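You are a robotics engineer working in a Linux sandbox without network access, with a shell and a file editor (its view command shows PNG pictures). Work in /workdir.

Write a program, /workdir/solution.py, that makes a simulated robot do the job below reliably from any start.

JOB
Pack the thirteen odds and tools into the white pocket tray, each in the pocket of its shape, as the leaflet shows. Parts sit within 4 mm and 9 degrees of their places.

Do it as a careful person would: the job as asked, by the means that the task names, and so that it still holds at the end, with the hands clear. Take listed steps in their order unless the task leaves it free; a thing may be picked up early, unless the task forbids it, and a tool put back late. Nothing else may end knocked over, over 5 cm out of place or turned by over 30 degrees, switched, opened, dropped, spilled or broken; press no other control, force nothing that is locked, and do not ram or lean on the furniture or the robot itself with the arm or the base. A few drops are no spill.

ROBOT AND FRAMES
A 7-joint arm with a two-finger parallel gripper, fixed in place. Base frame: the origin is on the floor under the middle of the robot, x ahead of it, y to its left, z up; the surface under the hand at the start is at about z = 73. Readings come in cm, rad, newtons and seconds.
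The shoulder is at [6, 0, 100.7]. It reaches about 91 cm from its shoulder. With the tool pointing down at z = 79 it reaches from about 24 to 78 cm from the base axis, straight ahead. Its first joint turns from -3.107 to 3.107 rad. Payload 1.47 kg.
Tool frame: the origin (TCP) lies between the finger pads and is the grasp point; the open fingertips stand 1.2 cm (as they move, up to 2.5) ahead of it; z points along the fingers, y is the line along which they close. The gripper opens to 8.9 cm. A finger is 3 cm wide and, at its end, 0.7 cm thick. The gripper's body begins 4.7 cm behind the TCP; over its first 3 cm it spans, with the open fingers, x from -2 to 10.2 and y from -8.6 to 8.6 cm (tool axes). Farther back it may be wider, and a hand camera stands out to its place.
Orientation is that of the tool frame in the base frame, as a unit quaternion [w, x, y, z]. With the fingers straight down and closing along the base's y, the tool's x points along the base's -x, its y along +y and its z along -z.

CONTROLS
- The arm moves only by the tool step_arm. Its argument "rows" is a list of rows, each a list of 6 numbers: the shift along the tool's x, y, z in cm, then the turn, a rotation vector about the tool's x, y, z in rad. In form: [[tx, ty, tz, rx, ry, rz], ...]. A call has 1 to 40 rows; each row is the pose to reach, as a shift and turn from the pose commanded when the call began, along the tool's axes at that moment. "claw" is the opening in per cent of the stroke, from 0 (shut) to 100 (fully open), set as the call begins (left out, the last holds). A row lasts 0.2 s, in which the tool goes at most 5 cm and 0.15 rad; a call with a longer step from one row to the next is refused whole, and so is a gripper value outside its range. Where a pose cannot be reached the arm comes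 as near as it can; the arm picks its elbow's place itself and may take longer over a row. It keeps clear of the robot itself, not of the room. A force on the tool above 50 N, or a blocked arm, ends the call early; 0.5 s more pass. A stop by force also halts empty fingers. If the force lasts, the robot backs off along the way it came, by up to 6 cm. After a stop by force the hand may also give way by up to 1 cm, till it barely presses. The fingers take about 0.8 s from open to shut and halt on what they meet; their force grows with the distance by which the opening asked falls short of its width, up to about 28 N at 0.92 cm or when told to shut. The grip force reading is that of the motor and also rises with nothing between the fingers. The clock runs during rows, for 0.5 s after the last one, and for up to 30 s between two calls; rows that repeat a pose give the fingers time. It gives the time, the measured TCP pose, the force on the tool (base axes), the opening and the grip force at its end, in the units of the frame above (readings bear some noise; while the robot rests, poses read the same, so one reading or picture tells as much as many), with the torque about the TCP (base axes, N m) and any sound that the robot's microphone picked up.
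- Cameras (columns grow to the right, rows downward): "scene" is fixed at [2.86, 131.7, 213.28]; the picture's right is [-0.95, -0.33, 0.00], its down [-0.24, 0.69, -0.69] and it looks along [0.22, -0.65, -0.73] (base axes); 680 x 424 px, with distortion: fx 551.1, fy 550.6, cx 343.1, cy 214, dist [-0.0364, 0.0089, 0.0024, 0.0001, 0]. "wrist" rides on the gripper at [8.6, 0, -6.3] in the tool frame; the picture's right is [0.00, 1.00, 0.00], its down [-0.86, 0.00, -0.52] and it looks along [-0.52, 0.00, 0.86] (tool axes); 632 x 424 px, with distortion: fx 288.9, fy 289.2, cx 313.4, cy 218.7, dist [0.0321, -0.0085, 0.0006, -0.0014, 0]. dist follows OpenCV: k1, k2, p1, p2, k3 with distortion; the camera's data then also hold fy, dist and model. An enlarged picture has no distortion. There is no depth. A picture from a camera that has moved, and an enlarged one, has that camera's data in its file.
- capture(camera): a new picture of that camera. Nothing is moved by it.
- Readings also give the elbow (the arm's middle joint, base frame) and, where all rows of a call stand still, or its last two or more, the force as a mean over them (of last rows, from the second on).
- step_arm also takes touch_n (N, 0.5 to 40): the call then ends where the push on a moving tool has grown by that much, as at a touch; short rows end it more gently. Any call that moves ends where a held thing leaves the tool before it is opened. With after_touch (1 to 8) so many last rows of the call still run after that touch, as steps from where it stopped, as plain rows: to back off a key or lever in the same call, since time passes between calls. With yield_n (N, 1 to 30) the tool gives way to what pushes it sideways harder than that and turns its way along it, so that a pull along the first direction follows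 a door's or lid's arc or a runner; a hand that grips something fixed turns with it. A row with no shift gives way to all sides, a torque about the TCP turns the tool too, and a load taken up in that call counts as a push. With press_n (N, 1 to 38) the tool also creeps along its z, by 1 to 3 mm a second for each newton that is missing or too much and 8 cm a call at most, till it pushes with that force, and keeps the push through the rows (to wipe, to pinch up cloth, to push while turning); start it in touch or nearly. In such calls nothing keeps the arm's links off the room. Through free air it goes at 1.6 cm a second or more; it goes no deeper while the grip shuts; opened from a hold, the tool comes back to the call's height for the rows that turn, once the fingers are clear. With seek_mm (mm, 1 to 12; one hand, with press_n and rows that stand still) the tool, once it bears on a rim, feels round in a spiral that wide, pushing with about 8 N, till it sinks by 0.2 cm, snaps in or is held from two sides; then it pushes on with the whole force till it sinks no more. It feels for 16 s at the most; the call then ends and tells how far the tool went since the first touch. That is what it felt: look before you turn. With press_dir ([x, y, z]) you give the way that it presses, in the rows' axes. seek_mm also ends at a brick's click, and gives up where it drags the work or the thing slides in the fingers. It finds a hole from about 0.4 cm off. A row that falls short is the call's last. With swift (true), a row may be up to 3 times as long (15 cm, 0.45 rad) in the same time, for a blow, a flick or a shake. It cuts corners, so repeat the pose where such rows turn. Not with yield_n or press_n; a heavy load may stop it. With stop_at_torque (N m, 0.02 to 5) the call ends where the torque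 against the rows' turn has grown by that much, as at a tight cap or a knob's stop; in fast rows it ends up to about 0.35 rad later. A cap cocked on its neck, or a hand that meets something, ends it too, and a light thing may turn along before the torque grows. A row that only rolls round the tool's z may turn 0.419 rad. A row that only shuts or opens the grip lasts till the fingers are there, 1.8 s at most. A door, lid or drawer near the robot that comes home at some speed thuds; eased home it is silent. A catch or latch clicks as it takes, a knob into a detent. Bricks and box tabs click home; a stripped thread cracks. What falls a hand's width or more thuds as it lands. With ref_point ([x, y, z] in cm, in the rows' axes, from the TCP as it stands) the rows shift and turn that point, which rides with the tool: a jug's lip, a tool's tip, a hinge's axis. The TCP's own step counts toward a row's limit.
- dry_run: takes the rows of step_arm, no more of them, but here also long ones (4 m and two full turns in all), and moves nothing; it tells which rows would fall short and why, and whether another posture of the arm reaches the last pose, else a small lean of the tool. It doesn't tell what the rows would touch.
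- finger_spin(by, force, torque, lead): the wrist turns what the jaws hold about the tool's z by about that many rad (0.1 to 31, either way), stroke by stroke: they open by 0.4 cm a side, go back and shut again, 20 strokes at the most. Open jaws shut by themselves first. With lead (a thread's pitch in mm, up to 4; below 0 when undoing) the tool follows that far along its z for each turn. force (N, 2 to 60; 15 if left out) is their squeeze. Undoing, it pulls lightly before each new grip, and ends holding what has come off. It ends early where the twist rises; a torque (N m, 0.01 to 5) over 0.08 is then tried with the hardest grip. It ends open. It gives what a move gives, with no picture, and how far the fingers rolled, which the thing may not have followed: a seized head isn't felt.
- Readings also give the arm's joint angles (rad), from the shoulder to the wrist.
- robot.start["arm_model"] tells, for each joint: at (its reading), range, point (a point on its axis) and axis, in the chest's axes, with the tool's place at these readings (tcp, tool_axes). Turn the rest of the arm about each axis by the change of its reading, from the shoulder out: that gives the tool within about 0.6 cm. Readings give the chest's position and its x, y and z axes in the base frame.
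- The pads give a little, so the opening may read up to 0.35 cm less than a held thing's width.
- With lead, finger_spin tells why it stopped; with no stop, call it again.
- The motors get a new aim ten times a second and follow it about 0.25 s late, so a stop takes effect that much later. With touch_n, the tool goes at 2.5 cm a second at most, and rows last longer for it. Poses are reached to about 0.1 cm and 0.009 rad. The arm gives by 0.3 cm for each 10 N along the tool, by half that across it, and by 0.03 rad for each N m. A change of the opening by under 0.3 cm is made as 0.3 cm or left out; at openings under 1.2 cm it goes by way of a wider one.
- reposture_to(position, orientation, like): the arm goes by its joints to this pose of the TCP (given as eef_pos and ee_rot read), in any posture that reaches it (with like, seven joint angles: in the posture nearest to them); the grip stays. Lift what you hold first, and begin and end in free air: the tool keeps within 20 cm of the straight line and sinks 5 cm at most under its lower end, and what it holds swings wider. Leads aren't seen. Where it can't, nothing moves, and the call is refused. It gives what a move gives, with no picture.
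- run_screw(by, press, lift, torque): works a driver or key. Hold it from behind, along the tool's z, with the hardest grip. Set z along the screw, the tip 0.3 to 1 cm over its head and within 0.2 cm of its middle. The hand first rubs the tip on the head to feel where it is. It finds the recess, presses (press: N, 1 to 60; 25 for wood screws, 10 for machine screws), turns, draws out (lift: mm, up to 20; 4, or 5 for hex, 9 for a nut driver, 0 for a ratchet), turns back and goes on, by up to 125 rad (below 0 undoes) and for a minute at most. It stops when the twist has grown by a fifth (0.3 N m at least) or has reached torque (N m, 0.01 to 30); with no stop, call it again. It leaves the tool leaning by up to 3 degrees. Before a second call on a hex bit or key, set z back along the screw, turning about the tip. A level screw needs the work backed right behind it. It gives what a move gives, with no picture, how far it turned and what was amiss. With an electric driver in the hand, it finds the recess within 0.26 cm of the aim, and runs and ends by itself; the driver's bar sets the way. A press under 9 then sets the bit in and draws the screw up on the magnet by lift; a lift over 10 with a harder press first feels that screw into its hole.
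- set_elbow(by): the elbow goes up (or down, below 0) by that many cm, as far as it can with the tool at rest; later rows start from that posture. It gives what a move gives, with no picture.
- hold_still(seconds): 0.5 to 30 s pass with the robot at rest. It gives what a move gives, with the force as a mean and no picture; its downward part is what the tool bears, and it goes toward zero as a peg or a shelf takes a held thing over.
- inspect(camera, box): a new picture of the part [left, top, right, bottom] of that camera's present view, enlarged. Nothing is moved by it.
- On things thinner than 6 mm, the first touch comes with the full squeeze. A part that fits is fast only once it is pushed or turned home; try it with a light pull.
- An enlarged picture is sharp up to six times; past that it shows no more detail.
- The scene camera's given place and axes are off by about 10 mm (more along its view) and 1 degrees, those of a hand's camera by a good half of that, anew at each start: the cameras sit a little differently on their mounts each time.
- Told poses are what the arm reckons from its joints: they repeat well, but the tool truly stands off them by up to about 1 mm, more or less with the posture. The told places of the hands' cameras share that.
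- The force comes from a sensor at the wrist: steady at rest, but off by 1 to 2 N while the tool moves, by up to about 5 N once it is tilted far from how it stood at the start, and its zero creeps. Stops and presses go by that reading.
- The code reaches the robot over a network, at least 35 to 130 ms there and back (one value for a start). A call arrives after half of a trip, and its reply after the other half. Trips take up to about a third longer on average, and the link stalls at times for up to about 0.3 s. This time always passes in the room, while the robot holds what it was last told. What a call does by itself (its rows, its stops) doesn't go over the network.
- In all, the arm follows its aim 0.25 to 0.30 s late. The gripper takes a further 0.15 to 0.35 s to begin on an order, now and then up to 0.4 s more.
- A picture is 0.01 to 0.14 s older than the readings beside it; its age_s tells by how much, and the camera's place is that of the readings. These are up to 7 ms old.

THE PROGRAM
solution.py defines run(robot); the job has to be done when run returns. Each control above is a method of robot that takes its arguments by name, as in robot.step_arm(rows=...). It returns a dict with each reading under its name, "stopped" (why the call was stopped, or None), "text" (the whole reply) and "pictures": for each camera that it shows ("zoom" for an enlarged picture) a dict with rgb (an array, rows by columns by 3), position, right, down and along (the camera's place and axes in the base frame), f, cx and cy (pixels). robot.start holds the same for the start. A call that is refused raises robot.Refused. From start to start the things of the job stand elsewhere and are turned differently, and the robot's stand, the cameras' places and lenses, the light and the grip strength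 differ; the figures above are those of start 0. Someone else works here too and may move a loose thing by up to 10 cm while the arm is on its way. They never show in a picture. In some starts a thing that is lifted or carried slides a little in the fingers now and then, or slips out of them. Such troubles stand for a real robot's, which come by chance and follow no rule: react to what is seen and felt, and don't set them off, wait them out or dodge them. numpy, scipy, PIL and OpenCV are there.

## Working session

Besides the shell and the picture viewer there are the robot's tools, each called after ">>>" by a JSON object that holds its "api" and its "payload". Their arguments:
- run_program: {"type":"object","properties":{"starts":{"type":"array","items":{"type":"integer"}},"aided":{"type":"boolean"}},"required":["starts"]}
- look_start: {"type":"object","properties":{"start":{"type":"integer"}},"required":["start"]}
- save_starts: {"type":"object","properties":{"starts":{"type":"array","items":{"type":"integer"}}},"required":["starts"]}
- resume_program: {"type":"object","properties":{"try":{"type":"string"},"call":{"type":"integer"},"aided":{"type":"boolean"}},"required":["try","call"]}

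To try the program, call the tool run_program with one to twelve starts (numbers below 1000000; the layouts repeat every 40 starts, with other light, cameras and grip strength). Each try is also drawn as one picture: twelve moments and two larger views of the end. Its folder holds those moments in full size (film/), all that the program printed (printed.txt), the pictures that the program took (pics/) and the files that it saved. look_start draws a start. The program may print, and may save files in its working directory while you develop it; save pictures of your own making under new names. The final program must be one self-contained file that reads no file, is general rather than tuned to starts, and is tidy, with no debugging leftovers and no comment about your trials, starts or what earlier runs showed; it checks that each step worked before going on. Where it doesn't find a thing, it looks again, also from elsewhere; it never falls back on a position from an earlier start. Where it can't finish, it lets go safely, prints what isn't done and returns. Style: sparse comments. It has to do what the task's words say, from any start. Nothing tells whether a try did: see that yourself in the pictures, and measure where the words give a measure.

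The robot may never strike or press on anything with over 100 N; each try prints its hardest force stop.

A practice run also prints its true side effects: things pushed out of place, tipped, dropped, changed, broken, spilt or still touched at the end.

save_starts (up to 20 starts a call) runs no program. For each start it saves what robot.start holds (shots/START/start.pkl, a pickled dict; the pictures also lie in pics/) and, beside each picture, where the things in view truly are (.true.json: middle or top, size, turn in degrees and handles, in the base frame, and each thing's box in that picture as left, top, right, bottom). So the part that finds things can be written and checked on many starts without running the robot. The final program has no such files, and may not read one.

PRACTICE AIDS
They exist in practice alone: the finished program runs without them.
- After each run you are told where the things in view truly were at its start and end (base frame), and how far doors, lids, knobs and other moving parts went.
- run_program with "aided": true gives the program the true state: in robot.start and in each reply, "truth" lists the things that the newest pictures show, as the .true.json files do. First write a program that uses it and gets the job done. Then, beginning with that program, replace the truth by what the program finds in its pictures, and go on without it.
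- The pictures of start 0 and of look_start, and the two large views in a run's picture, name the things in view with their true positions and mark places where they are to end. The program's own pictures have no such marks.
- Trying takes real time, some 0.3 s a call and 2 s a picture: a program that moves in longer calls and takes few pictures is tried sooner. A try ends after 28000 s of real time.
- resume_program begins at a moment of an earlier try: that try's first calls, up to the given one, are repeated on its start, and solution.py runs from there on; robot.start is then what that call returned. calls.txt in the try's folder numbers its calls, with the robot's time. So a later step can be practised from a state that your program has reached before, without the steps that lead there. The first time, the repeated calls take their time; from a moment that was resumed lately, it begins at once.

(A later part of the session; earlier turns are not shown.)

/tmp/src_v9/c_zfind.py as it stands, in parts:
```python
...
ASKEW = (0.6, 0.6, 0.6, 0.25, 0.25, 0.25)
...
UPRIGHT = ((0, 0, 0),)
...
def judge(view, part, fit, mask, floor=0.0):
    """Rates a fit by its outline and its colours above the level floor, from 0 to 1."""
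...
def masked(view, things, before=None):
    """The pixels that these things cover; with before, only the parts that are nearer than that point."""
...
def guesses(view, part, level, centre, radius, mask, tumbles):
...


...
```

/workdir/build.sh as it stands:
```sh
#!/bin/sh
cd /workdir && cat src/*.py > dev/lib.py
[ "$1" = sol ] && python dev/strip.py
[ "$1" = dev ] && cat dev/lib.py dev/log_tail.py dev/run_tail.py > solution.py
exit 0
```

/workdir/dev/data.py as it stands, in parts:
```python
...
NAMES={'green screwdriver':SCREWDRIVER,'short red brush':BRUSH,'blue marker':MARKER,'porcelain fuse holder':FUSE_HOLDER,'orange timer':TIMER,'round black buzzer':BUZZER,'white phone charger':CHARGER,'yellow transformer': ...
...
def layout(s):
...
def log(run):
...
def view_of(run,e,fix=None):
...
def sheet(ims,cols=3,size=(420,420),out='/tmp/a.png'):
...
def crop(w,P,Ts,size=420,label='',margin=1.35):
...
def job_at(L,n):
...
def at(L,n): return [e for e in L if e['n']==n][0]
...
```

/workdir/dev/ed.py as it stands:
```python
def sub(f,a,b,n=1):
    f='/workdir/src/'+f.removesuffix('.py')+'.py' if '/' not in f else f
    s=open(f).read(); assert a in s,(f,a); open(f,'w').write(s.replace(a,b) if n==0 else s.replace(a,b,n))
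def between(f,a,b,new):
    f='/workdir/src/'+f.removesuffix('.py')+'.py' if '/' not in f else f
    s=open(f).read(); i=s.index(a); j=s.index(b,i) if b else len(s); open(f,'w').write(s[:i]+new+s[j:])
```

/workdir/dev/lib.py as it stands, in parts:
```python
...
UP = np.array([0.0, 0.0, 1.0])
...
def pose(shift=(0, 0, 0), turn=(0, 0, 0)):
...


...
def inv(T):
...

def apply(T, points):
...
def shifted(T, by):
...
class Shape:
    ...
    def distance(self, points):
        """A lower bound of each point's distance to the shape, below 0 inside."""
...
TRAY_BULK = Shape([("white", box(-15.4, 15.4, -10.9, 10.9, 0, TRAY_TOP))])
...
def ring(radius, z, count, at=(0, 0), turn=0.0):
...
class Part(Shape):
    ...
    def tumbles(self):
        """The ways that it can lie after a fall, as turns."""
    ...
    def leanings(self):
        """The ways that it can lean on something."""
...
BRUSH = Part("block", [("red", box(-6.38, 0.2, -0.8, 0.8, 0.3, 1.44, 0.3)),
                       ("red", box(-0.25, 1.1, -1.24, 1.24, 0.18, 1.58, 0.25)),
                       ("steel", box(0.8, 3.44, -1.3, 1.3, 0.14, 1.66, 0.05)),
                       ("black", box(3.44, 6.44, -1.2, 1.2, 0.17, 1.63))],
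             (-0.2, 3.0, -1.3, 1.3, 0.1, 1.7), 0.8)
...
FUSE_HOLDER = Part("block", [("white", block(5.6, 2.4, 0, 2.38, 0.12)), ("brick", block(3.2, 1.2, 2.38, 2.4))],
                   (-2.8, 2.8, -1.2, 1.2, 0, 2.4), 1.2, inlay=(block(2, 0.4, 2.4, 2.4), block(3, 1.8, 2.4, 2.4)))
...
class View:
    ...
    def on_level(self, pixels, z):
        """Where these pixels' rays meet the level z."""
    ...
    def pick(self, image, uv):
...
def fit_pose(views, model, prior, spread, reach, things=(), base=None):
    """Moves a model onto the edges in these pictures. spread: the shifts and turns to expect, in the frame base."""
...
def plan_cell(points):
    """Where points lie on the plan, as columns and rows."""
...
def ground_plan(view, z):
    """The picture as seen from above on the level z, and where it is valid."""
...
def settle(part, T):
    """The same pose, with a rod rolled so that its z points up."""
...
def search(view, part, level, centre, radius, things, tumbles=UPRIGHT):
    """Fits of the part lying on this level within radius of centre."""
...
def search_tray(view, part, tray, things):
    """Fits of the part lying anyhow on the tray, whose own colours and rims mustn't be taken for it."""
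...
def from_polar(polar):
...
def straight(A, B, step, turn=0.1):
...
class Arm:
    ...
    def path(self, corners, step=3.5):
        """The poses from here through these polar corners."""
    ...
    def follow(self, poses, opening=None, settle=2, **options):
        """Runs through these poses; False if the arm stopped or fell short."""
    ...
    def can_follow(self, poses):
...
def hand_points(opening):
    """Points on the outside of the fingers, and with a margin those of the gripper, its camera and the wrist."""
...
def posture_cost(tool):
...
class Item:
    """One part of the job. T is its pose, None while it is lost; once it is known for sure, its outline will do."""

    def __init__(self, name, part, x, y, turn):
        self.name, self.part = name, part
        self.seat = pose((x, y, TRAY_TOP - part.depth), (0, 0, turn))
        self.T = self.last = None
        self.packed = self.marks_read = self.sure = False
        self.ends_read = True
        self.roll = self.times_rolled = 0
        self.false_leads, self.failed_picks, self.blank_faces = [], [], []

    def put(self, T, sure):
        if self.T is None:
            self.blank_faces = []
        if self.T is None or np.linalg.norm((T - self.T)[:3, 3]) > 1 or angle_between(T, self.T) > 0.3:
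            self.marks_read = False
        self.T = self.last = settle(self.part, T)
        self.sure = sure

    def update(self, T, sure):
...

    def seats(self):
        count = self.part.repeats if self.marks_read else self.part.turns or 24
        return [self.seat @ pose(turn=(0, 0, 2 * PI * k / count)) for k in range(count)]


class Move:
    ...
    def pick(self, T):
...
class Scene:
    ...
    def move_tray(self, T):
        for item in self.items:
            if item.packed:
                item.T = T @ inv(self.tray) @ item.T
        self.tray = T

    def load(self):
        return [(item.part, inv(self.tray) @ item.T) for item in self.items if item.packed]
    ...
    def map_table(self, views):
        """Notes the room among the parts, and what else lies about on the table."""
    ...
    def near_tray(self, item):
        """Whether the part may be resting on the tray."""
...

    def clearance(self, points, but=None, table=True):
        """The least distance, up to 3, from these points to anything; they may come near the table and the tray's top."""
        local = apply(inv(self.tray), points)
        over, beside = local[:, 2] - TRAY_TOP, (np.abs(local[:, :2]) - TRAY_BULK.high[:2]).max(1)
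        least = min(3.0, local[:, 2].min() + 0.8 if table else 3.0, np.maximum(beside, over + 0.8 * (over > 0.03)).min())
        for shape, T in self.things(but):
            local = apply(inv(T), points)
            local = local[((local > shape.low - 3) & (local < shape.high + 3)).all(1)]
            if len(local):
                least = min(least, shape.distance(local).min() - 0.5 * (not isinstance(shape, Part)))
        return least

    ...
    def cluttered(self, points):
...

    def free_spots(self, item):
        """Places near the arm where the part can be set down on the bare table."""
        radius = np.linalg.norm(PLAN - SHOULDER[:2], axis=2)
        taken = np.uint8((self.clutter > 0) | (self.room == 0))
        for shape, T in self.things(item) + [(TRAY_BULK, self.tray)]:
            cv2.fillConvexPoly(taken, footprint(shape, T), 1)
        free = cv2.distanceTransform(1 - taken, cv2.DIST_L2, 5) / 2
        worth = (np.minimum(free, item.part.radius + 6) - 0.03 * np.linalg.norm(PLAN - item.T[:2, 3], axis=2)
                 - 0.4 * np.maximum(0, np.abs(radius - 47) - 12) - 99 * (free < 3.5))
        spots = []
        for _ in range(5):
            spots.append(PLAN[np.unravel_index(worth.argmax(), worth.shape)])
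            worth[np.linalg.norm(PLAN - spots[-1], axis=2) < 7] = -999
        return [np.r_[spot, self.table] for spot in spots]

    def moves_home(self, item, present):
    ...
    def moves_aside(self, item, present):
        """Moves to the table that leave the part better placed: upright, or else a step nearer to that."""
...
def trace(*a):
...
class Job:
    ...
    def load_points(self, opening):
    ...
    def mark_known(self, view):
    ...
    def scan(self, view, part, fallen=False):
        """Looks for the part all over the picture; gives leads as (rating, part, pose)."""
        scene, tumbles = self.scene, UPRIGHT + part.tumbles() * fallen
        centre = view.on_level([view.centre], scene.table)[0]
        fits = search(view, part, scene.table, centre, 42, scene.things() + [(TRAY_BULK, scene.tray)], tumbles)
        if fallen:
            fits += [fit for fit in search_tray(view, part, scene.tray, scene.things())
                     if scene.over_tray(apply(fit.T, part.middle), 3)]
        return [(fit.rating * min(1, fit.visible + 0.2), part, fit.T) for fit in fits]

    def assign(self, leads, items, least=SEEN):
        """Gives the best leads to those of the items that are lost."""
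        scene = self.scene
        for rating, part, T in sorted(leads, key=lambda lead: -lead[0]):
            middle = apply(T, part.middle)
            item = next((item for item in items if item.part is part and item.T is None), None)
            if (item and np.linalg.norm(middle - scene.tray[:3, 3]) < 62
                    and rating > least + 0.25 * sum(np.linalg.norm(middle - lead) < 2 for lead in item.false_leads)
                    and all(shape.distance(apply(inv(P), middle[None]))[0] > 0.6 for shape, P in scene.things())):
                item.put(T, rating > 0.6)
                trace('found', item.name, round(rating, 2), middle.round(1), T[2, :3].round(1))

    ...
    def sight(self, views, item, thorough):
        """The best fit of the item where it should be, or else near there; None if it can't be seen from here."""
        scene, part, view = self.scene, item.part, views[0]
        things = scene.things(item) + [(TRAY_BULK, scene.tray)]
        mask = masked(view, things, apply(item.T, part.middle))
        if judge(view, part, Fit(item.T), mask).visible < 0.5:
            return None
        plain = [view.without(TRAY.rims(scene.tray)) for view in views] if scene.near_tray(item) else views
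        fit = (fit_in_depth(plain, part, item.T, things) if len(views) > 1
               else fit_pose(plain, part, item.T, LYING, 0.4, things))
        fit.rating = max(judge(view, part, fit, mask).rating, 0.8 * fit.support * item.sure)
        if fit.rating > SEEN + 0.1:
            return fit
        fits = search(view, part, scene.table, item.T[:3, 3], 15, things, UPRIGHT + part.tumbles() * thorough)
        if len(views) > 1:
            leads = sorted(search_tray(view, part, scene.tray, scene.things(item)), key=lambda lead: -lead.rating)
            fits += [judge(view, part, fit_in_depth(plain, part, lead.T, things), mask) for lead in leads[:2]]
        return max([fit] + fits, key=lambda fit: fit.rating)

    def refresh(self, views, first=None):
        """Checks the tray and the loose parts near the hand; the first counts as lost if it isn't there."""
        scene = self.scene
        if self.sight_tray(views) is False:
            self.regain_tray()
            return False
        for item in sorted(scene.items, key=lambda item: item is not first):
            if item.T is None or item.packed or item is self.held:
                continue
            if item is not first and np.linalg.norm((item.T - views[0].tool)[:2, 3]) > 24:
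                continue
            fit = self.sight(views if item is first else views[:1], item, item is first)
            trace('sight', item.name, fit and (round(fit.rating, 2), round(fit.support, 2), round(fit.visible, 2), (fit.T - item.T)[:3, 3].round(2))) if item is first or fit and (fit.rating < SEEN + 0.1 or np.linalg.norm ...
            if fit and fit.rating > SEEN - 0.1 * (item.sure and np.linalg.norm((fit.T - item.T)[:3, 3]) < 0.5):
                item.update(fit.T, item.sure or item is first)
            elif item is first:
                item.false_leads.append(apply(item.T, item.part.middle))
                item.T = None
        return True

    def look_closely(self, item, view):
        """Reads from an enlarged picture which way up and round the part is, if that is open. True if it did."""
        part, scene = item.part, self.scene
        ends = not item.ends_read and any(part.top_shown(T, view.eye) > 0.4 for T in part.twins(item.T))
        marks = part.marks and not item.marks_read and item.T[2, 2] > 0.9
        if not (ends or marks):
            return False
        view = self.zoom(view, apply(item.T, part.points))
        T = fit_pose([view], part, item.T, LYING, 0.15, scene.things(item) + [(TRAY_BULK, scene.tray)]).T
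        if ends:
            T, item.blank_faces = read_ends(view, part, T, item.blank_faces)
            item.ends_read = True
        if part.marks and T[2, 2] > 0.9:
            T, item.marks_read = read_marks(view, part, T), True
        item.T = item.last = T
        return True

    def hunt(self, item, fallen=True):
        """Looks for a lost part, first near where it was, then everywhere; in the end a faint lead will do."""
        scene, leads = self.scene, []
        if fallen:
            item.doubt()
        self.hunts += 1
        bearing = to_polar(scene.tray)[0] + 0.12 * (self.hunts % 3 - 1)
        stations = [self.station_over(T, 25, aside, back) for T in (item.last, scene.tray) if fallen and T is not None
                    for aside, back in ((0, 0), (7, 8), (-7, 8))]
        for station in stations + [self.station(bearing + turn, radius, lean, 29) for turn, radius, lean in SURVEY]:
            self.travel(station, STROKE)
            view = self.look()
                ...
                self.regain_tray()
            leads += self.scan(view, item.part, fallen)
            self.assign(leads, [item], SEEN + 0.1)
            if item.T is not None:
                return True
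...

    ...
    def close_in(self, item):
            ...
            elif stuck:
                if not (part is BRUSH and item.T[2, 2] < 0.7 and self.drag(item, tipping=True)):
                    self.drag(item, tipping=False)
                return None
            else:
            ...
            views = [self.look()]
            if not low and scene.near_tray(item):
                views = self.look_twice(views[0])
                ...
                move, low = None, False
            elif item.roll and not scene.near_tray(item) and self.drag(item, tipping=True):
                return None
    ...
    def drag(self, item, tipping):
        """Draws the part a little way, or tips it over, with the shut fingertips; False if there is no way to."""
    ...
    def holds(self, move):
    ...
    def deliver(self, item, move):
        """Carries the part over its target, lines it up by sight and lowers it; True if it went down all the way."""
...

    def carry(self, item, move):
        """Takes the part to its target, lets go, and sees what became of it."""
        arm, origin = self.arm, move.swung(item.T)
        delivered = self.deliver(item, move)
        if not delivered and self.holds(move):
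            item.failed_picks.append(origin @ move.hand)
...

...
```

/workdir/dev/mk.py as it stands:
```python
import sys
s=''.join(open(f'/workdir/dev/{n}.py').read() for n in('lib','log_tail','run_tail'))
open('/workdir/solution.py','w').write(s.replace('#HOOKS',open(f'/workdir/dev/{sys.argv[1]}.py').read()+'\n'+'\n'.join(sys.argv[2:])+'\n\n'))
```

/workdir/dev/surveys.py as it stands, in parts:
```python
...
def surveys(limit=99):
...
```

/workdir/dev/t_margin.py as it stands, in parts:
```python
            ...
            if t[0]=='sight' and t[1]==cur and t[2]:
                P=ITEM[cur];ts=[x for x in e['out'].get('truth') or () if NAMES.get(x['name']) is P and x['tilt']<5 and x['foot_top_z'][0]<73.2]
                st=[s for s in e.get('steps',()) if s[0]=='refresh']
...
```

```bash
cd /workdir; cat >> src/c_zfind.py <<'E'


def touches(part, T, things, gap):
    """Whether the part comes this near to one of the other parts."""
    points = apply(T, part.surface[0])
    return any(isinstance(shape, Part) and np.linalg.norm((P - T)[:2, 3]) < shape.radius + part.radius + 3
               and shape.distance(apply(inv(P), points)).min() < gap for shape, P in things)


def search_propped(view, part, level, centre, radius, things):
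    """Fits of the part leaning on another one that stands on this level."""
    leads = guesses(view, part, level, centre, radius, masked(view, things), UPRIGHT + part.tumbles() + part.leanings())
    leads = [T for score, T in leads if score > -0.3 and touches(part, T, things, 1.0)]
    fits = [fit_pose([view], part, T, ASKEW, 0.4, things) for T in leads[:8]]
    return [judge(view, part, fit, masked(view, things, apply(fit.T, part.middle))) for fit in fits]
E
./build.sh; cd dev; cat > t_prop.py <<'E'
from data import *
import time
run='041_start72';L=log(run)
ims=[]
for n in (142,145,148,152,156,159):
    try: e=at(L,n);v=view_of(run,e)
    except Exception as x: print(n,x);continue
    j=job_at(L,n);sc=j.scene;it=sc.items[3];it.T=None;j.mark_known(v)
    things=sc.things()+[(TRAY_BULK,sc.tray)]
    t0=time.time()
    fits=sorted(search_propped(v,FUSE_HOLDER,sc.table,v.on_level([v.centre],sc.table)[0],42,things),key=lambda f:-f.rating)
    print(n,round(time.time()-t0,1),[(round(f.rating,2),round(f.visible,2),apply(f.T,FUSE_HOLDER.middle).round(1).tolist(),round(np.degrees(np.arccos(f.T[2,2])))) for f in fits[:3]])
    t0=time.time();fl=j.scan(v,FUSE_HOLDER,True);print('   scan',round(time.time()-t0,1),sorted([round(l[0],2) for l in fl])[-3:])
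    if fits: ims.append(crop(v,FUSE_HOLDER,[fits[0].T],margin=2.2,label=n))
sheet(ims)
E
python t_prop.py
```

```text
142 'mount'
145 2.0 [(np.float64(0.84), np.float64(1.0), [59.3, 14.9, 75.9], 40), (np.float64(0.82), np.float64(1.0), [59.3, 14.9, 75.9], 40), (np.float64(0.6), np.float64(1.0), [59.4, 14.6, 75.3], 40)]
   scan 2.4 [np.float64(0.36), np.float64(0.44), np.float64(0.5)]
148 1.8 [(np.float64(0.8), np.float64(1.0), [59.2, 14.9, 75.9], 41), (np.float64(0.75), np.float64(1.0), [59.2, 14.9, 75.9], 41), (np.float64(0.63), np.float64(1.0), [58.9, 15.0, 75.0], 3)]
   scan 2.4 [np.float64(0.33), np.float64(0.35), np.float64(0.6)]
152 1.8 [(np.float64(0.86), np.float64(0.84), [59.3, 14.8, 75.8], 40), (np.float64(0.86), np.float64(0.81), [59.3, 14.8, 75.8], 40), (np.float64(0.54), np.float64(0.72), [60.5, 14.3, 75.3], 97)]
   scan 2.4 [np.float64(0.23), np.float64(0.34), np.float64(0.35)]
156 1.7 [(np.float64(0.84), np.float64(1.0), [59.2, 14.8, 75.7], 40), (np.float64(0.63), np.float64(1.0), [60.7, 13.9, 76.0], 91), (np.float64(0.63), np.float64(1.0), [59.2, 14.7, 75.1], 26)]
   scan 2.3 [np.float64(0.41), np.float64(0.47), np.float64(0.53)]
159 1.8 [(np.float64(0.8), np.float64(1.0), [59.2, 14.8, 75.9], 40), (np.float64(0.8), np.float64(1.0), [59.2, 14.8, 76.0], 41), (np.float64(0.59), np.float64(1.0), [58.8, 15.0, 74.9], 0)]
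   scan 2.3 [np.float64(0.35), np.float64(0.36), np.float64(0.6)]
```

View /tmp/a.png

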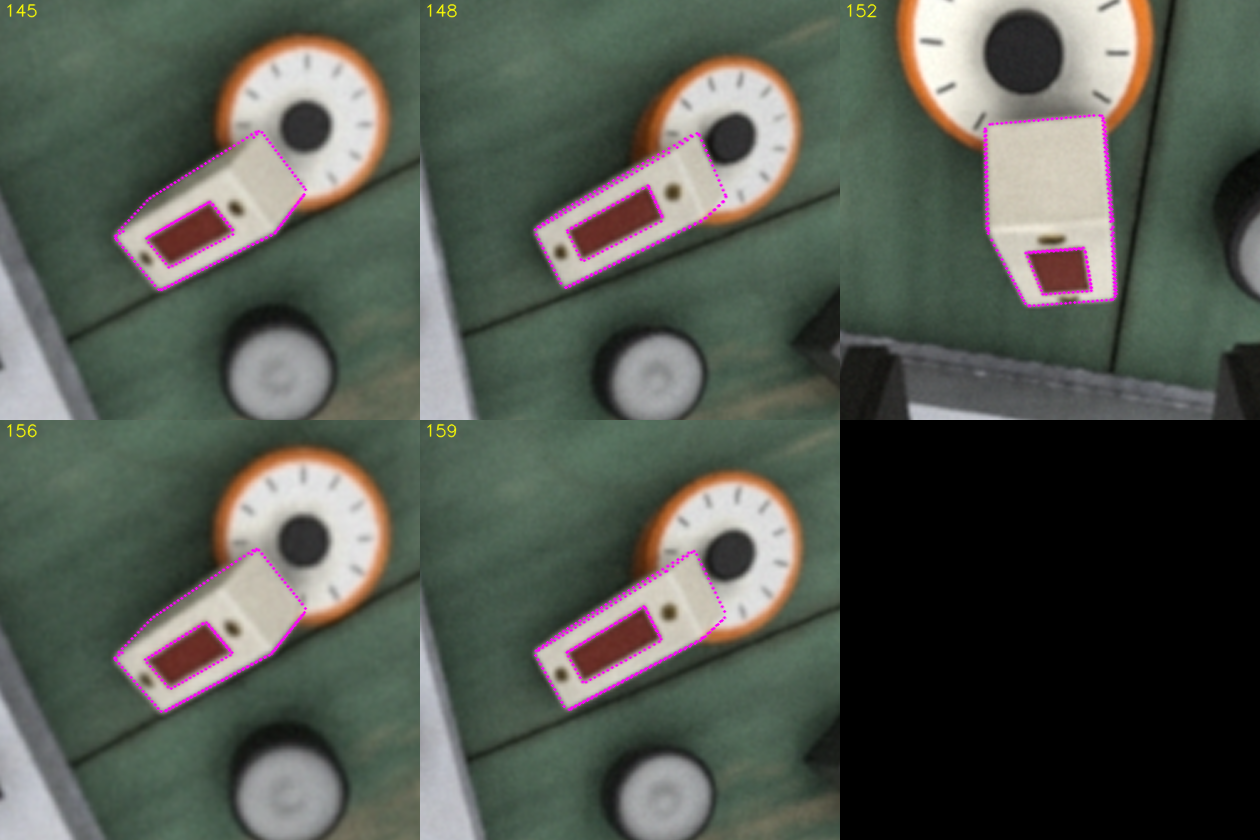

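```bash
cd /workdir; python - <<'E'
import sys; sys.path.insert(0,'dev')
from ed import *
# D
between('c_zfind','def search_propped',None,'''def search_propped(view, part, level, centre, radius, things):
    """Fits of the part leaning on another one that stands on this level."""
    leads = guesses(view, part, level, centre, radius, masked(view, things), UPRIGHT + part.tumbles() + part.leanings())
    leads = [T for score, T in leads if score > -0.3 and touches(part, T, things, 1.0)]
    fits = [fit_pose([view], part, T, ASKEW, 0.4, things) for T in leads[:8]]
    fits = [judge(view, part, fit, masked(view, things, apply(fit.T, part.middle))) for fit in fits]
    return [fit for fit in fits if fit.visible > 0.55 and vacant(apply(fit.T, part.middle), things)]
''')
sub('c_zfind','def touches(','''def vacant(point, things):
    return all(shape.distance(apply(inv(T), point[None]))[0] > 0.6 for shape, T in things)


def touches(''')
sub('f_job','''        fits = search(view, part, scene.table, centre, 42, scene.things() + [(TRAY_BULK, scene.tray)], tumbles)
        if fallen:
''','''        things = scene.things() + [(TRAY_BULK, scene.tray)]
        fits = search(view, part, scene.table, centre, 42, things, tumbles)
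        if fallen:
            fits += search_propped(view, part, scene.table, centre, 42, things)
''')
sub('f_job','''            if (item and np.linalg.norm(middle - scene.tray[:3, 3]) < 62
                    and rating > least + 0.25 * sum(np.linalg.norm(middle - lead) < 2 for lead in item.false_leads)
                    and all(shape.distance(apply(inv(P), middle[None]))[0] > 0.6 for shape, P in scene.things())):
''','''            if (item and np.linalg.norm(middle - scene.tray[:3, 3]) < 62 and vacant(middle, scene.things())
                    and rating > least + 0.25 * item.times_misled(T)):
''')
sub('f_job','''            leads = sorted(search_tray(view, part, scene.tray, scene.things(item)), key=lambda lead: -lead.rating)
''','''            leads = search_propped(view, part, scene.table, item.T[:3, 3], 15, things)
            leads += search_tray(view, part, scene.tray, scene.things(item)) if scene.near_tray(item) else []
            leads.sort(key=lambda lead: -lead.rating)
''')
sub('f_job','''                item.false_leads.append(apply(item.T, item.part.middle))
                item.T = None
''','''                item.lose()
''')
sub('f_job','''        item.T = item.last = T
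        return True

    def hunt''','''        item.T = T
        return True

    def hunt''')
sub('f_job','''            leads += self.scan(view, item.part, fallen)
''','''            leads += [(rating - item.remoteness(T), part, T) for rating, part, T in self.scan(view, item.part, fallen)]
''')
sub('f_job','''                if not (part is BRUSH and item.T[2, 2] < 0.7 and self.drag(item, tipping=True)):
                    self.drag(item, tipping=False)
''','''                tipped = part is BRUSH and item.T[2, 2] < 0.7 and self.drag(item, tipping=True)
                if not (tipped or self.drag(item, tipping=False) or item.times_misled(item.T)):
                    item.lose()
''')
sub('f_job','if not low and scene.near_tray(item):','if not low and scene.propped(item):')
sub('f_job','elif item.roll and not scene.near_tray(item) and','elif item.roll and not scene.propped(item) and')
sub('e_plan','''    def clearance(self''','''    def propped(self, item):
        return self.near_tray(item) or touches(item.part, item.T, self.things(item), 0.4)

    def clearance(self''')
sub('e_plan','''    """One part of the job. T is its pose, None while it is lost; once it is known for sure, its outline will do."""
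''','''    """One part of the job. T is its pose, None while it is lost; once it is known for sure, its outline will do.

    last: where it first stood, or where the hand last had it.
    """
''')
sub('e_plan','''        self.T = self.last = settle(self.part, T)
        self.sure = sure
''','''        self.T, self.sure = settle(self.part, T), sure
        if sure and self.last is None:
            self.last = self.T
''')
sub('e_plan','''    def seats(self):''','''    def lose(self):
        self.false_leads.append(apply(self.T, self.part.middle))
        self.T = None

    def times_misled(self, T):
        return sum(np.linalg.norm(apply(T, self.part.middle) - lead) < 2 for lead in self.false_leads)

    def remoteness(self, T):
        """How much less a lead is worth for being far from where the part last was."""
        return 0 if self.last is None else np.clip(0.008 * (np.linalg.norm((T - self.last)[:2, 3]) - 12), 0, 0.25)

    def seats(self):''')
# E
sub('e_plan','''    def free_spots(self''','''    def way_inward(self, item, tool, points):
        """The free level shift that takes the held part farthest from the table's edge; None if none is worth it."""
        margin = np.minimum(cv2.distanceTransform(1 - self.clutter, cv2.DIST_L2, 5) / 2, 11)
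        middle, load = apply(item.T, item.part.middle), apply(tool, points)
        best = margin[tuple(plan_cell(middle)[::-1])] + 2, None
        for direction in ring(1, 0, 16):
            for length in range(1, 10):
                way = length * direction
                cell = tuple(plan_cell(middle + way)[::-1])
                if (self.clearance(load + way, item, False) < 1.2 or posture_cost(shifted(tool, way)) == np.inf
                        or self.cluttered(load + way) > self.cluttered(load) or not self.room[cell]):
                    break
                best = max(best, (margin[cell] - 0.2 * length, way), key=lambda option: option[0])
        return best[1]

    def free_spots(self''')
sub('f_job','''    def carry(self''','''    def leave_edge(self, item):
        """Takes a part that stood by the table's edge inward before it goes up, so that it can't fall to the floor."""
        arm, scene = self.arm, self.scene
        if scene.propped(item) or any(other.T is None for other in scene.items):
            return
        low = shifted(arm.aim, 1.2 * UP)
        way = scene.way_inward(item, low, self.load_points(arm.opening))
        if way is not None:
            trace('inward', item.name, way.round(1))
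            poses = straight(arm.aim, low, 1.2) + [low] + straight(low, shifted(low, way), 2)
            if arm.can_follow(poses):
                arm.follow(poses, settle=0)

    def carry(self''')
sub('f_job','''        delivered = self.deliver(item, move)
        if not delivered and self.holds(move):''','''        self.leave_edge(item)
        delivered = self.holds(move) and self.deliver(item, move)
        if not delivered and self.holds(move):''')
E
./build.sh; cat dev/t_edge.py dev/surveys.py
```

```text
from surveys import *
ims=[];D=[];seen=set()
for s,sc,views,tr in surveys():
    if s%40 in seen or s in(143,91): continue
    seen.add(s%40)
    j=Job.__new__(Job); j.scene=sc
    for v in views: j.mark_known(v)
    sc.map_table(views)
    spare=cv2.distanceTransform(1-sc.clutter,cv2.DIST_L2,5)/2
    im=np.dstack([sc.clutter*140]*3).astype(np.uint8)
    acc=sum(ground_plan(v,sc.table)[0]*ground_plan(v,sc.table)[1][...,None] for v in views); cnt=sum(ground_plan(v,sc.table)[1] for v in views)
    im=(acc/np.maximum(cnt,1)[...,None]).astype(np.uint8); im[sc.clutter>0]=im[sc.clutter>0]//2+(100,0,0)
    d=[]
    for it in sc.items:
        if it.T is None: continue
        c=plan_cell(apply(it.T,it.part.middle)); d.append((round(float(spare[c[1],c[0]]),1),it.name))
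        cv2.polylines(im,[footprint(it.part,it.T)],True,(255,255,0),1)
    D+=[x[0] for x in d]; print(s,sorted(d)[:4])
    cv2.putText(im,str(s),(4,16),0,0.55,(255,255,255),1); ims.append(im[:, :240].copy())
print(np.percentile(D,(5,10,25,50)),np.mean(np.array(D)<6),np.mean(np.array(D)<8))
sheet(ims[:15],5,(300,450))
import sys; sys.path.insert(0,'/workdir/dev')
from data import *
import os
def surveys(limit=99):
    seen=set()
    for run in sorted(os.listdir('runs'),reverse=True):
        if not os.path.exists(f'runs/{run}/log.pkl') or int(run[:3])<13 or 'start' not in run: continue
        s=int(run.split('start')[1].split('_')[0])
        if s in seen or len(seen)>=limit: continue
        try:
            L=log(run); E=[e for e in L if 'tool' in e]
            n=[e['n'] for e in L if any(st[0]=='refresh' for st in e.get('steps',()))][0]
            sc=scene_at(L,n); fix=at(L,E[14]['n'])['fix']
        except Exception as x: continue
        seen.add(s); tr={}
        for e in E[:12]:
            for t in e['out'].get('truth') or (): tr[(t['name'],round(t['centre'][0]),round(t['centre'][1]))]=t
        yield s,sc,[view_of(run,e,fix) for e in E[:8]],list(tr.values())
```

```bash
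cd /workdir; cat > dev/t_inward.py <<'E'
from surveys import *
import time
ims=[];seen=set();N=0;W=0;worst=[]
for s,sc,views,tr in surveys():
    if s%40 in seen or s in(143,91): continue
    seen.add(s%40)
    j=Job.__new__(Job); j.scene=sc
    for v in views: j.mark_known(v)
    sc.map_table(views)
    if any(i.T is None for i in sc.items): continue
    others=[t for t in layout(s) if t['name'] not in NAMES and 'tray' not in t['name'] and 'size' in t]
    if len(seen)==1: print([(t['name'],t['size'],t.get('foot_top_z')) for t in others])
    acc=sum(ground_plan(v,sc.table)[0]*ground_plan(v,sc.table)[1][...,None] for v in views); cnt=sum(ground_plan(v,sc.table)[1] for v in views)
    im=(acc/np.maximum(cnt,1)[...,None]).astype(np.uint8); im[sc.clutter>0]=im[sc.clutter>0]//2+(100,0,0)
    K=3;im=cv2.resize(im,None,fx=K,fy=K)
    out=[]
    for it in sc.items:
        m=next(sc.moves_home(it,from_polar([0,40,90,0,0,0])),None) or next(sc.moves_aside(it,from_polar([0,40,90,0,0,0])),None)
        if m:
            tool=shifted(m.pick(it.T),1.2*UP);pts=np.vstack([hand_points(round(m.width,1)),apply(inv(m.hand),it.part.surface[0][::2])])
            way=sc.way_inward(it,tool,pts);N+=1
            if way is not None:
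                W+=1;mid=apply(it.T,it.part.middle)
                sweep=np.vstack([apply(tool,pts)+way*k for k in np.linspace(0,1,8)])
                gaps=[]
                for t in others:
                    if 'foot_top_z' not in t or t['foot_top_z'][1]<sc.table+0.5: continue
                    loc=np.abs(apply(inv(pose(t['centre'],(0,0,np.radians(t.get('yaw',0))))),sweep))-np.array(t['size'])/2
                    gaps.append((round(np.linalg.norm(np.maximum(loc,0),axis=1).min(),1),t['name']))
                worst.append((*min(gaps),s,it.name)); out.append((it.name,round(np.linalg.norm(way))))
                cv2.arrowedLine(im,tuple(map(int,K*plan_cell(mid))),tuple(map(int,K*plan_cell(mid+way))),(0,255,255),2)
        it.T=sc.tray@it.seat;it.packed=True
    print(s,out,flush=True)
    cv2.putText(im,str(s),(4,36),0,1.2,(255,255,255),2); ims.append(im[K*70:K*330,K*30:K*230].copy())
    if len(seen)>=24: break
print(N,W,sorted(worst)[:8])
sheet(ims[:12],4,(400,520))
E
python dev/t_inward.py
```

```text
[]Traceback (most recent call last):
  File "/workdir/dev/t_inward.py", line 30, in <module>
    worst.append((*min(gaps),s,it.name)); out.append((it.name,round(np.linalg.norm(way))))
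                   ~~~^^^^^^
ValueError: min() iterable argument is empty
```

View /tmp/a.png

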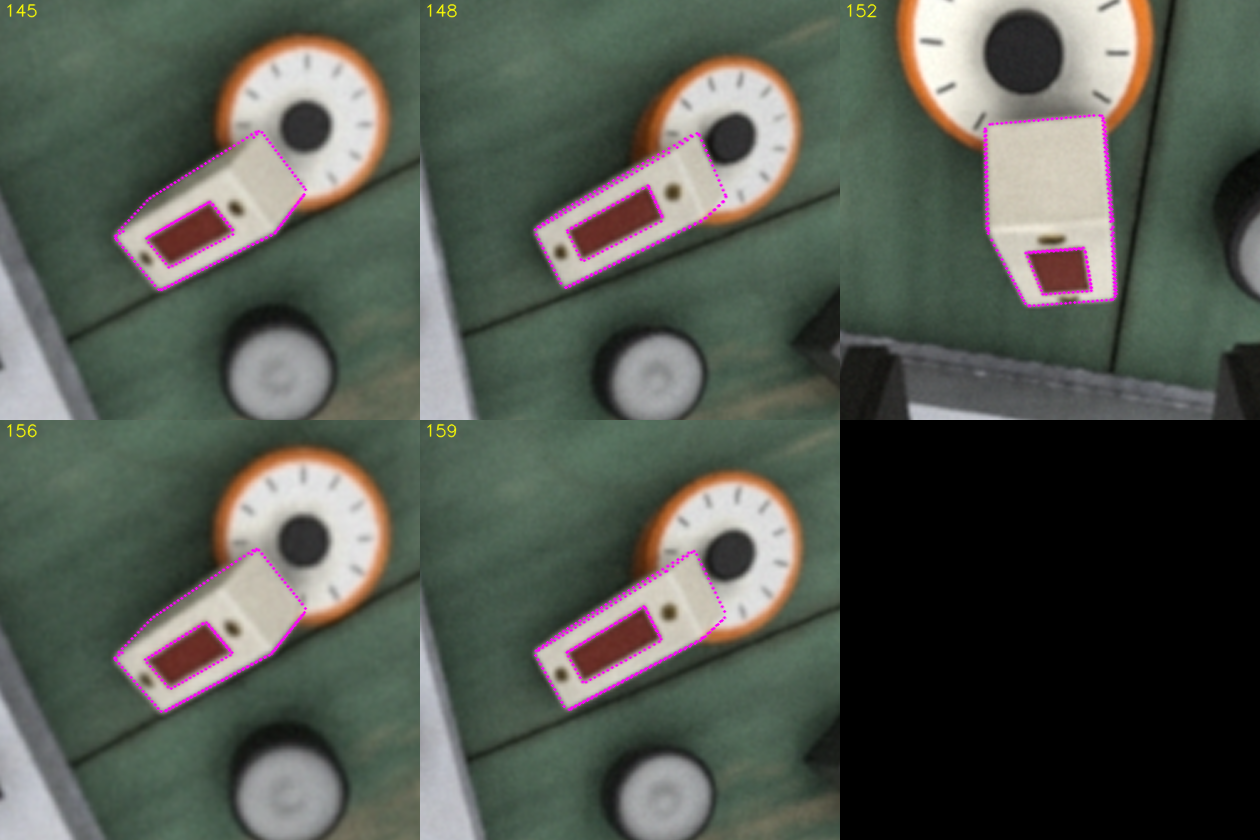

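```bash
cd /workdir/dev; python - <<'E'
from data import *
for t in layout(20):
    if t['name'] not in NAMES: print({k:v for k,v in t.items() if k!='box'})
E
```

```text
{'name': 'white pocket tray', 'centre': [50.6, 35.0, 74.1], 'size': [30.8, 21.8, 2.2], 'yaw': -45.0, 'tilt': 0, 'foot_top_z': [73.0, 75.2]}
```

```bash
cd /workdir; python - <<'E'
s=open('dev/t_inward.py').read()
i=s.index("                gaps=[]");j=s.index("                cv2.arrowedLine")
s=s[:i]+"                out.append((it.name,round(np.linalg.norm(way)),sc.aerial is not None and round(np.linalg.norm((sweep-sc.aerial[:3,3])[:,:2],axis=1).min())))\n"+s[j:]
open('dev/t_inward.py','w').write(s)
E
python dev/t_inward.py
```

```text
[]
72 [('screwdriver', 7, False), ('brush', 7, False), ('fuse holder', 7, False), ('charger', 7, False), ('battery', 4, False), ('second capacitor', 7, False), ('motor', 7, False)]
64 [('brush', 4, False), ('timer', 5, False), ('buzzer', 4, False), ('transformer', 8, False), ('battery', 7, False)]
107 [('screwdriver', 3, False), ('brush', 4, False), ('marker', 4, False), ('buzzer', 3, False), ('charger', 4, False), ('bottle', 8, False), ('battery', 5, False), ('first capacitor', 8, False), ('motor', 5, False)]
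103 [('buzzer', 9, False), ('charger', 7, False), ('battery', 5, False), ('first capacitor', 6, False), ('second capacitor', 8, False), ('motor', 4, False)]
102 [('screwdriver', 9, False), ('brush', 4, False), ('charger', 4, False), ('transformer', 9, False), ('bottle', 8, False), ('second capacitor', 8, False), ('motor', 5, False)]
100 [('screwdriver', 6, False), ('brush', 4, False), ('marker', 5, False), ('fuse holder', 5, False), ('timer', 9, False), ('bottle', 9, False), ('first capacitor', 8, False), ('second capacitor', 5, False), ('motor', 4, False)]
74 [('brush', 3, False), ('charger', 7, False), ('transformer', 6, False), ('bottle', 8, False), ('battery', 5, False), ('first capacitor', 6, False), ('second capacitor', 7, False)]
44 [('screwdriver', 3, False), ('timer', 3, False), ('charger', 9, False), ('transformer', 6, False), ('first capacitor', 7, False), ('second capacitor', 9, False)]
141 [('screwdriver', 8, False), ('bottle', 9, False), ('battery', 8, False), ('second capacitor', 3, False), ('motor', 6, False)]
134 [('brush', 4, False), ('fuse holder', 4, False), ('timer', 4, False), ('charger', 7, False), ('first capacitor', 5, False), ('second capacitor', 7, False), ('motor', 6, False)]
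132 [('screwdriver', 3, False), ('brush', 7, False)]
130 [('brush', 8, False), ('marker', 3, False), ('timer', 9, False), ('charger', 6, False)]
211 [('screwdriver', 7, False), ('fuse holder', 4, False), ('first capacitor', 7, False), ('second capacitor', 8, False), ('motor', 6, False)]
65 [('brush', 5, False), ('buzzer', 7, False), ('transformer', 5, False), ('bottle', 9, False), ('second capacitor', 3, False)]
118 [('screwdriver', 7, False), ('fuse holder', 9, False), ('buzzer', 5, False), ('charger', 7, False), ('transformer', 9, False), ('motor', 5, False)]
121 [('screwdriver', 4, False), ('buzzer', 6, False), ('bottle', 8, False)]
117 [('screwdriver', 9, False), ('fuse holder', 5, False), ('timer', 7, False), ('charger', 9, False), ('transformer', 9, False), ('bottle', 7, False), ('battery', 9, False), ('second capacitor', 8, False), ('motor', 5, False)]
115 [('marker', 4, False), ('fuse holder', 4, False), ('timer', 5, False), ('transformer', 7, False), ('battery', 4, False), ('motor', 5, False)]
39 [('screwdriver', 6, False), ('brush', 3, False), ('marker', 6, False), ('timer', 9, False), ('transformer', 4, False), ('bottle', 9, False), ('battery', 9, False), ('second capacitor', 5, False)]
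33 [('screwdriver', 5, False), ('brush', 5, False), ('timer', 6, False), ('buzzer', 7, False), ('bottle', 9, False), ('battery', 4, False), ('first capacitor', 9, False), ('second capacitor', 4, False)]
29 [('marker', 9, False), ('fuse holder', 7, False), ('transformer', 8, False), ('bottle', 8, False), ('battery', 3, False), ('second capacitor', 8, False)]
19 [('brush', 6, False), ('timer', 4, False), ('battery', 5, False), ('first capacitor', 9, False), ('second capacitor', 6, False), ('motor', 4, False)]
36 [('brush', 4, False), ('marker', 5, False), ('fuse holder', 8, False), ('bottle', 9, False)]
299 140 []
```

View /tmp/a.png

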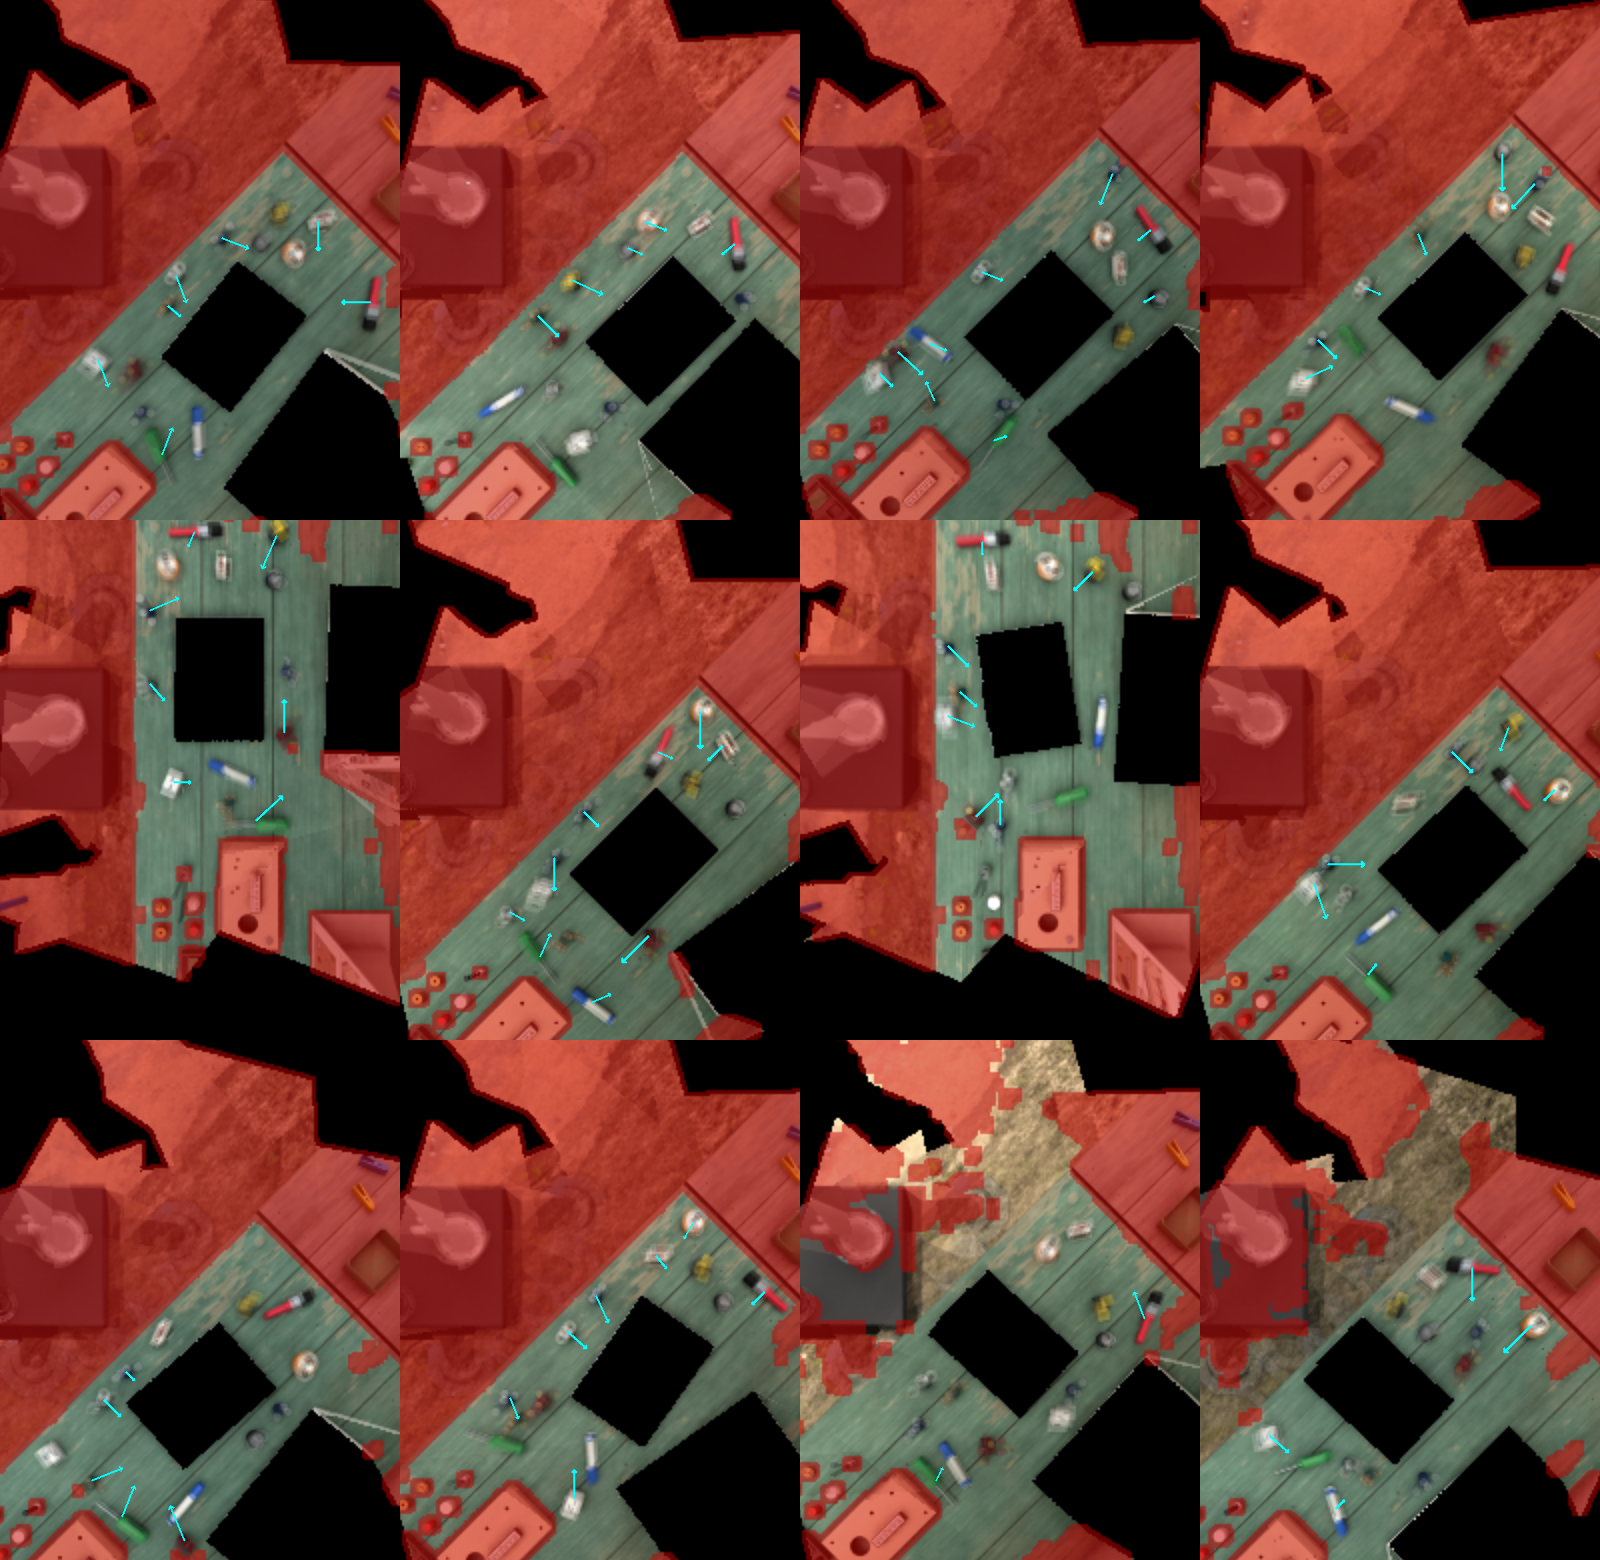

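```bash
cd /workdir; python - <<'E'
import sys; sys.path.insert(0,'dev')
from ed import *
between('e_plan','    def way_inward','    def free_spots','''    def way_inward(self, item, tool, points):
        """The free level shift that takes the held part farthest from the table's edge; None if none is worth it."""
        def margin(way):
            return min(11, distances[tuple(plan_cell(body + way).T[::-1])].min())

        distances = cv2.distanceTransform(1 - self.clutter, cv2.DIST_L2, 5) / 2
        body, load = apply(item.T, item.part.surface[0]), apply(tool, points)
        best = margin(0) + 2, None
        for direction in ring(1, 0, 16):
            for length in range(1, 10):
                way = length * direction
                if (margin(way) < margin(way - direction) or self.cluttered(load + way) > self.cluttered(load)
                        or self.clearance(load + way, item, False) < 1.2 or posture_cost(shifted(tool, way)) == np.inf
                        or not self.room[tuple(plan_cell(body.mean(0) + way)[::-1])]):
                    break
                best = max(best, (margin(way) - 0.2 * length, way), key=lambda option: option[0])
        return best[1] if 0 < margin(0) < 7 else None

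''')
E
./build.sh; python dev/t_inward.py | tail -12; python dev/mk.py x_drop "SEED, ONLY, EARLY = 5, ('fuse holder','charger','buzzer','second capacitor'), 0.2"; python -c "import ast;ast.parse(open('/workdir/solution.py').read())"
```

```text
211 [('screwdriver', 6, False), ('marker', 5, False), ('fuse holder', 4, False), ('buzzer', 4, False), ('first capacitor', 7, False), ('second capacitor', 9, False), ('motor', 8, False)]
65 [('brush', 6, False), ('buzzer', 9, False), ('charger', 4, False), ('transformer', 5, False), ('bottle', 9, False), ('second capacitor', 4, False)]
118 [('screwdriver', 6, False), ('marker', 8, False), ('fuse holder', 9, False), ('buzzer', 7, False), ('charger', 6, False), ('transformer', 9, False), ('bottle', 5, False), ('motor', 5, False)]
121 [('screwdriver', 6, False), ('buzzer', 9, False), ('bottle', 8, False)]
117 [('screwdriver', 9, False), ('brush', 7, False), ('fuse holder', 9, False), ('timer', 9, False), ('charger', 6, False), ('transformer', 9, False), ('bottle', 9, False), ('battery', 9, False), ('second capacitor', 9, False), ('motor', 5, False)]
115 [('screwdriver', 3, False), ('brush', 4, False), ('marker', 7, False), ('fuse holder', 4, False), ('timer', 8, False), ('transformer', 8, False), ('battery', 6, False), ('motor', 7, False)]
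39 [('screwdriver', 7, False), ('brush', 4, False), ('marker', 9, False), ('timer', 9, False), ('transformer', 6, False), ('bottle', 9, False), ('battery', 9, False), ('second capacitor', 5, False)]
33 [('screwdriver', 6, False), ('brush', 9, False), ('fuse holder', 6, False), ('timer', 9, False), ('buzzer', 9, False), ('bottle', 9, False), ('battery', 6, False), ('first capacitor', 9, False), ('second capacitor', 4, False)]
29 [('screwdriver', 9, False), ('marker', 9, False), ('fuse holder', 9, False), ('transformer', 9, False), ('bottle', 9, False), ('battery', 5, False), ('second capacitor', 9, False)]
19 [('brush', 5, False), ('timer', 6, False), ('battery', 7, False), ('first capacitor', 9, False), ('second capacitor', 8, False), ('motor', 5, False)]
36 [('screwdriver', 9, False), ('brush', 8, False), ('marker', 5, False), ('fuse holder', 8, False), ('timer', 6, False), ('bottle', 9, False)]
299 160 []
```

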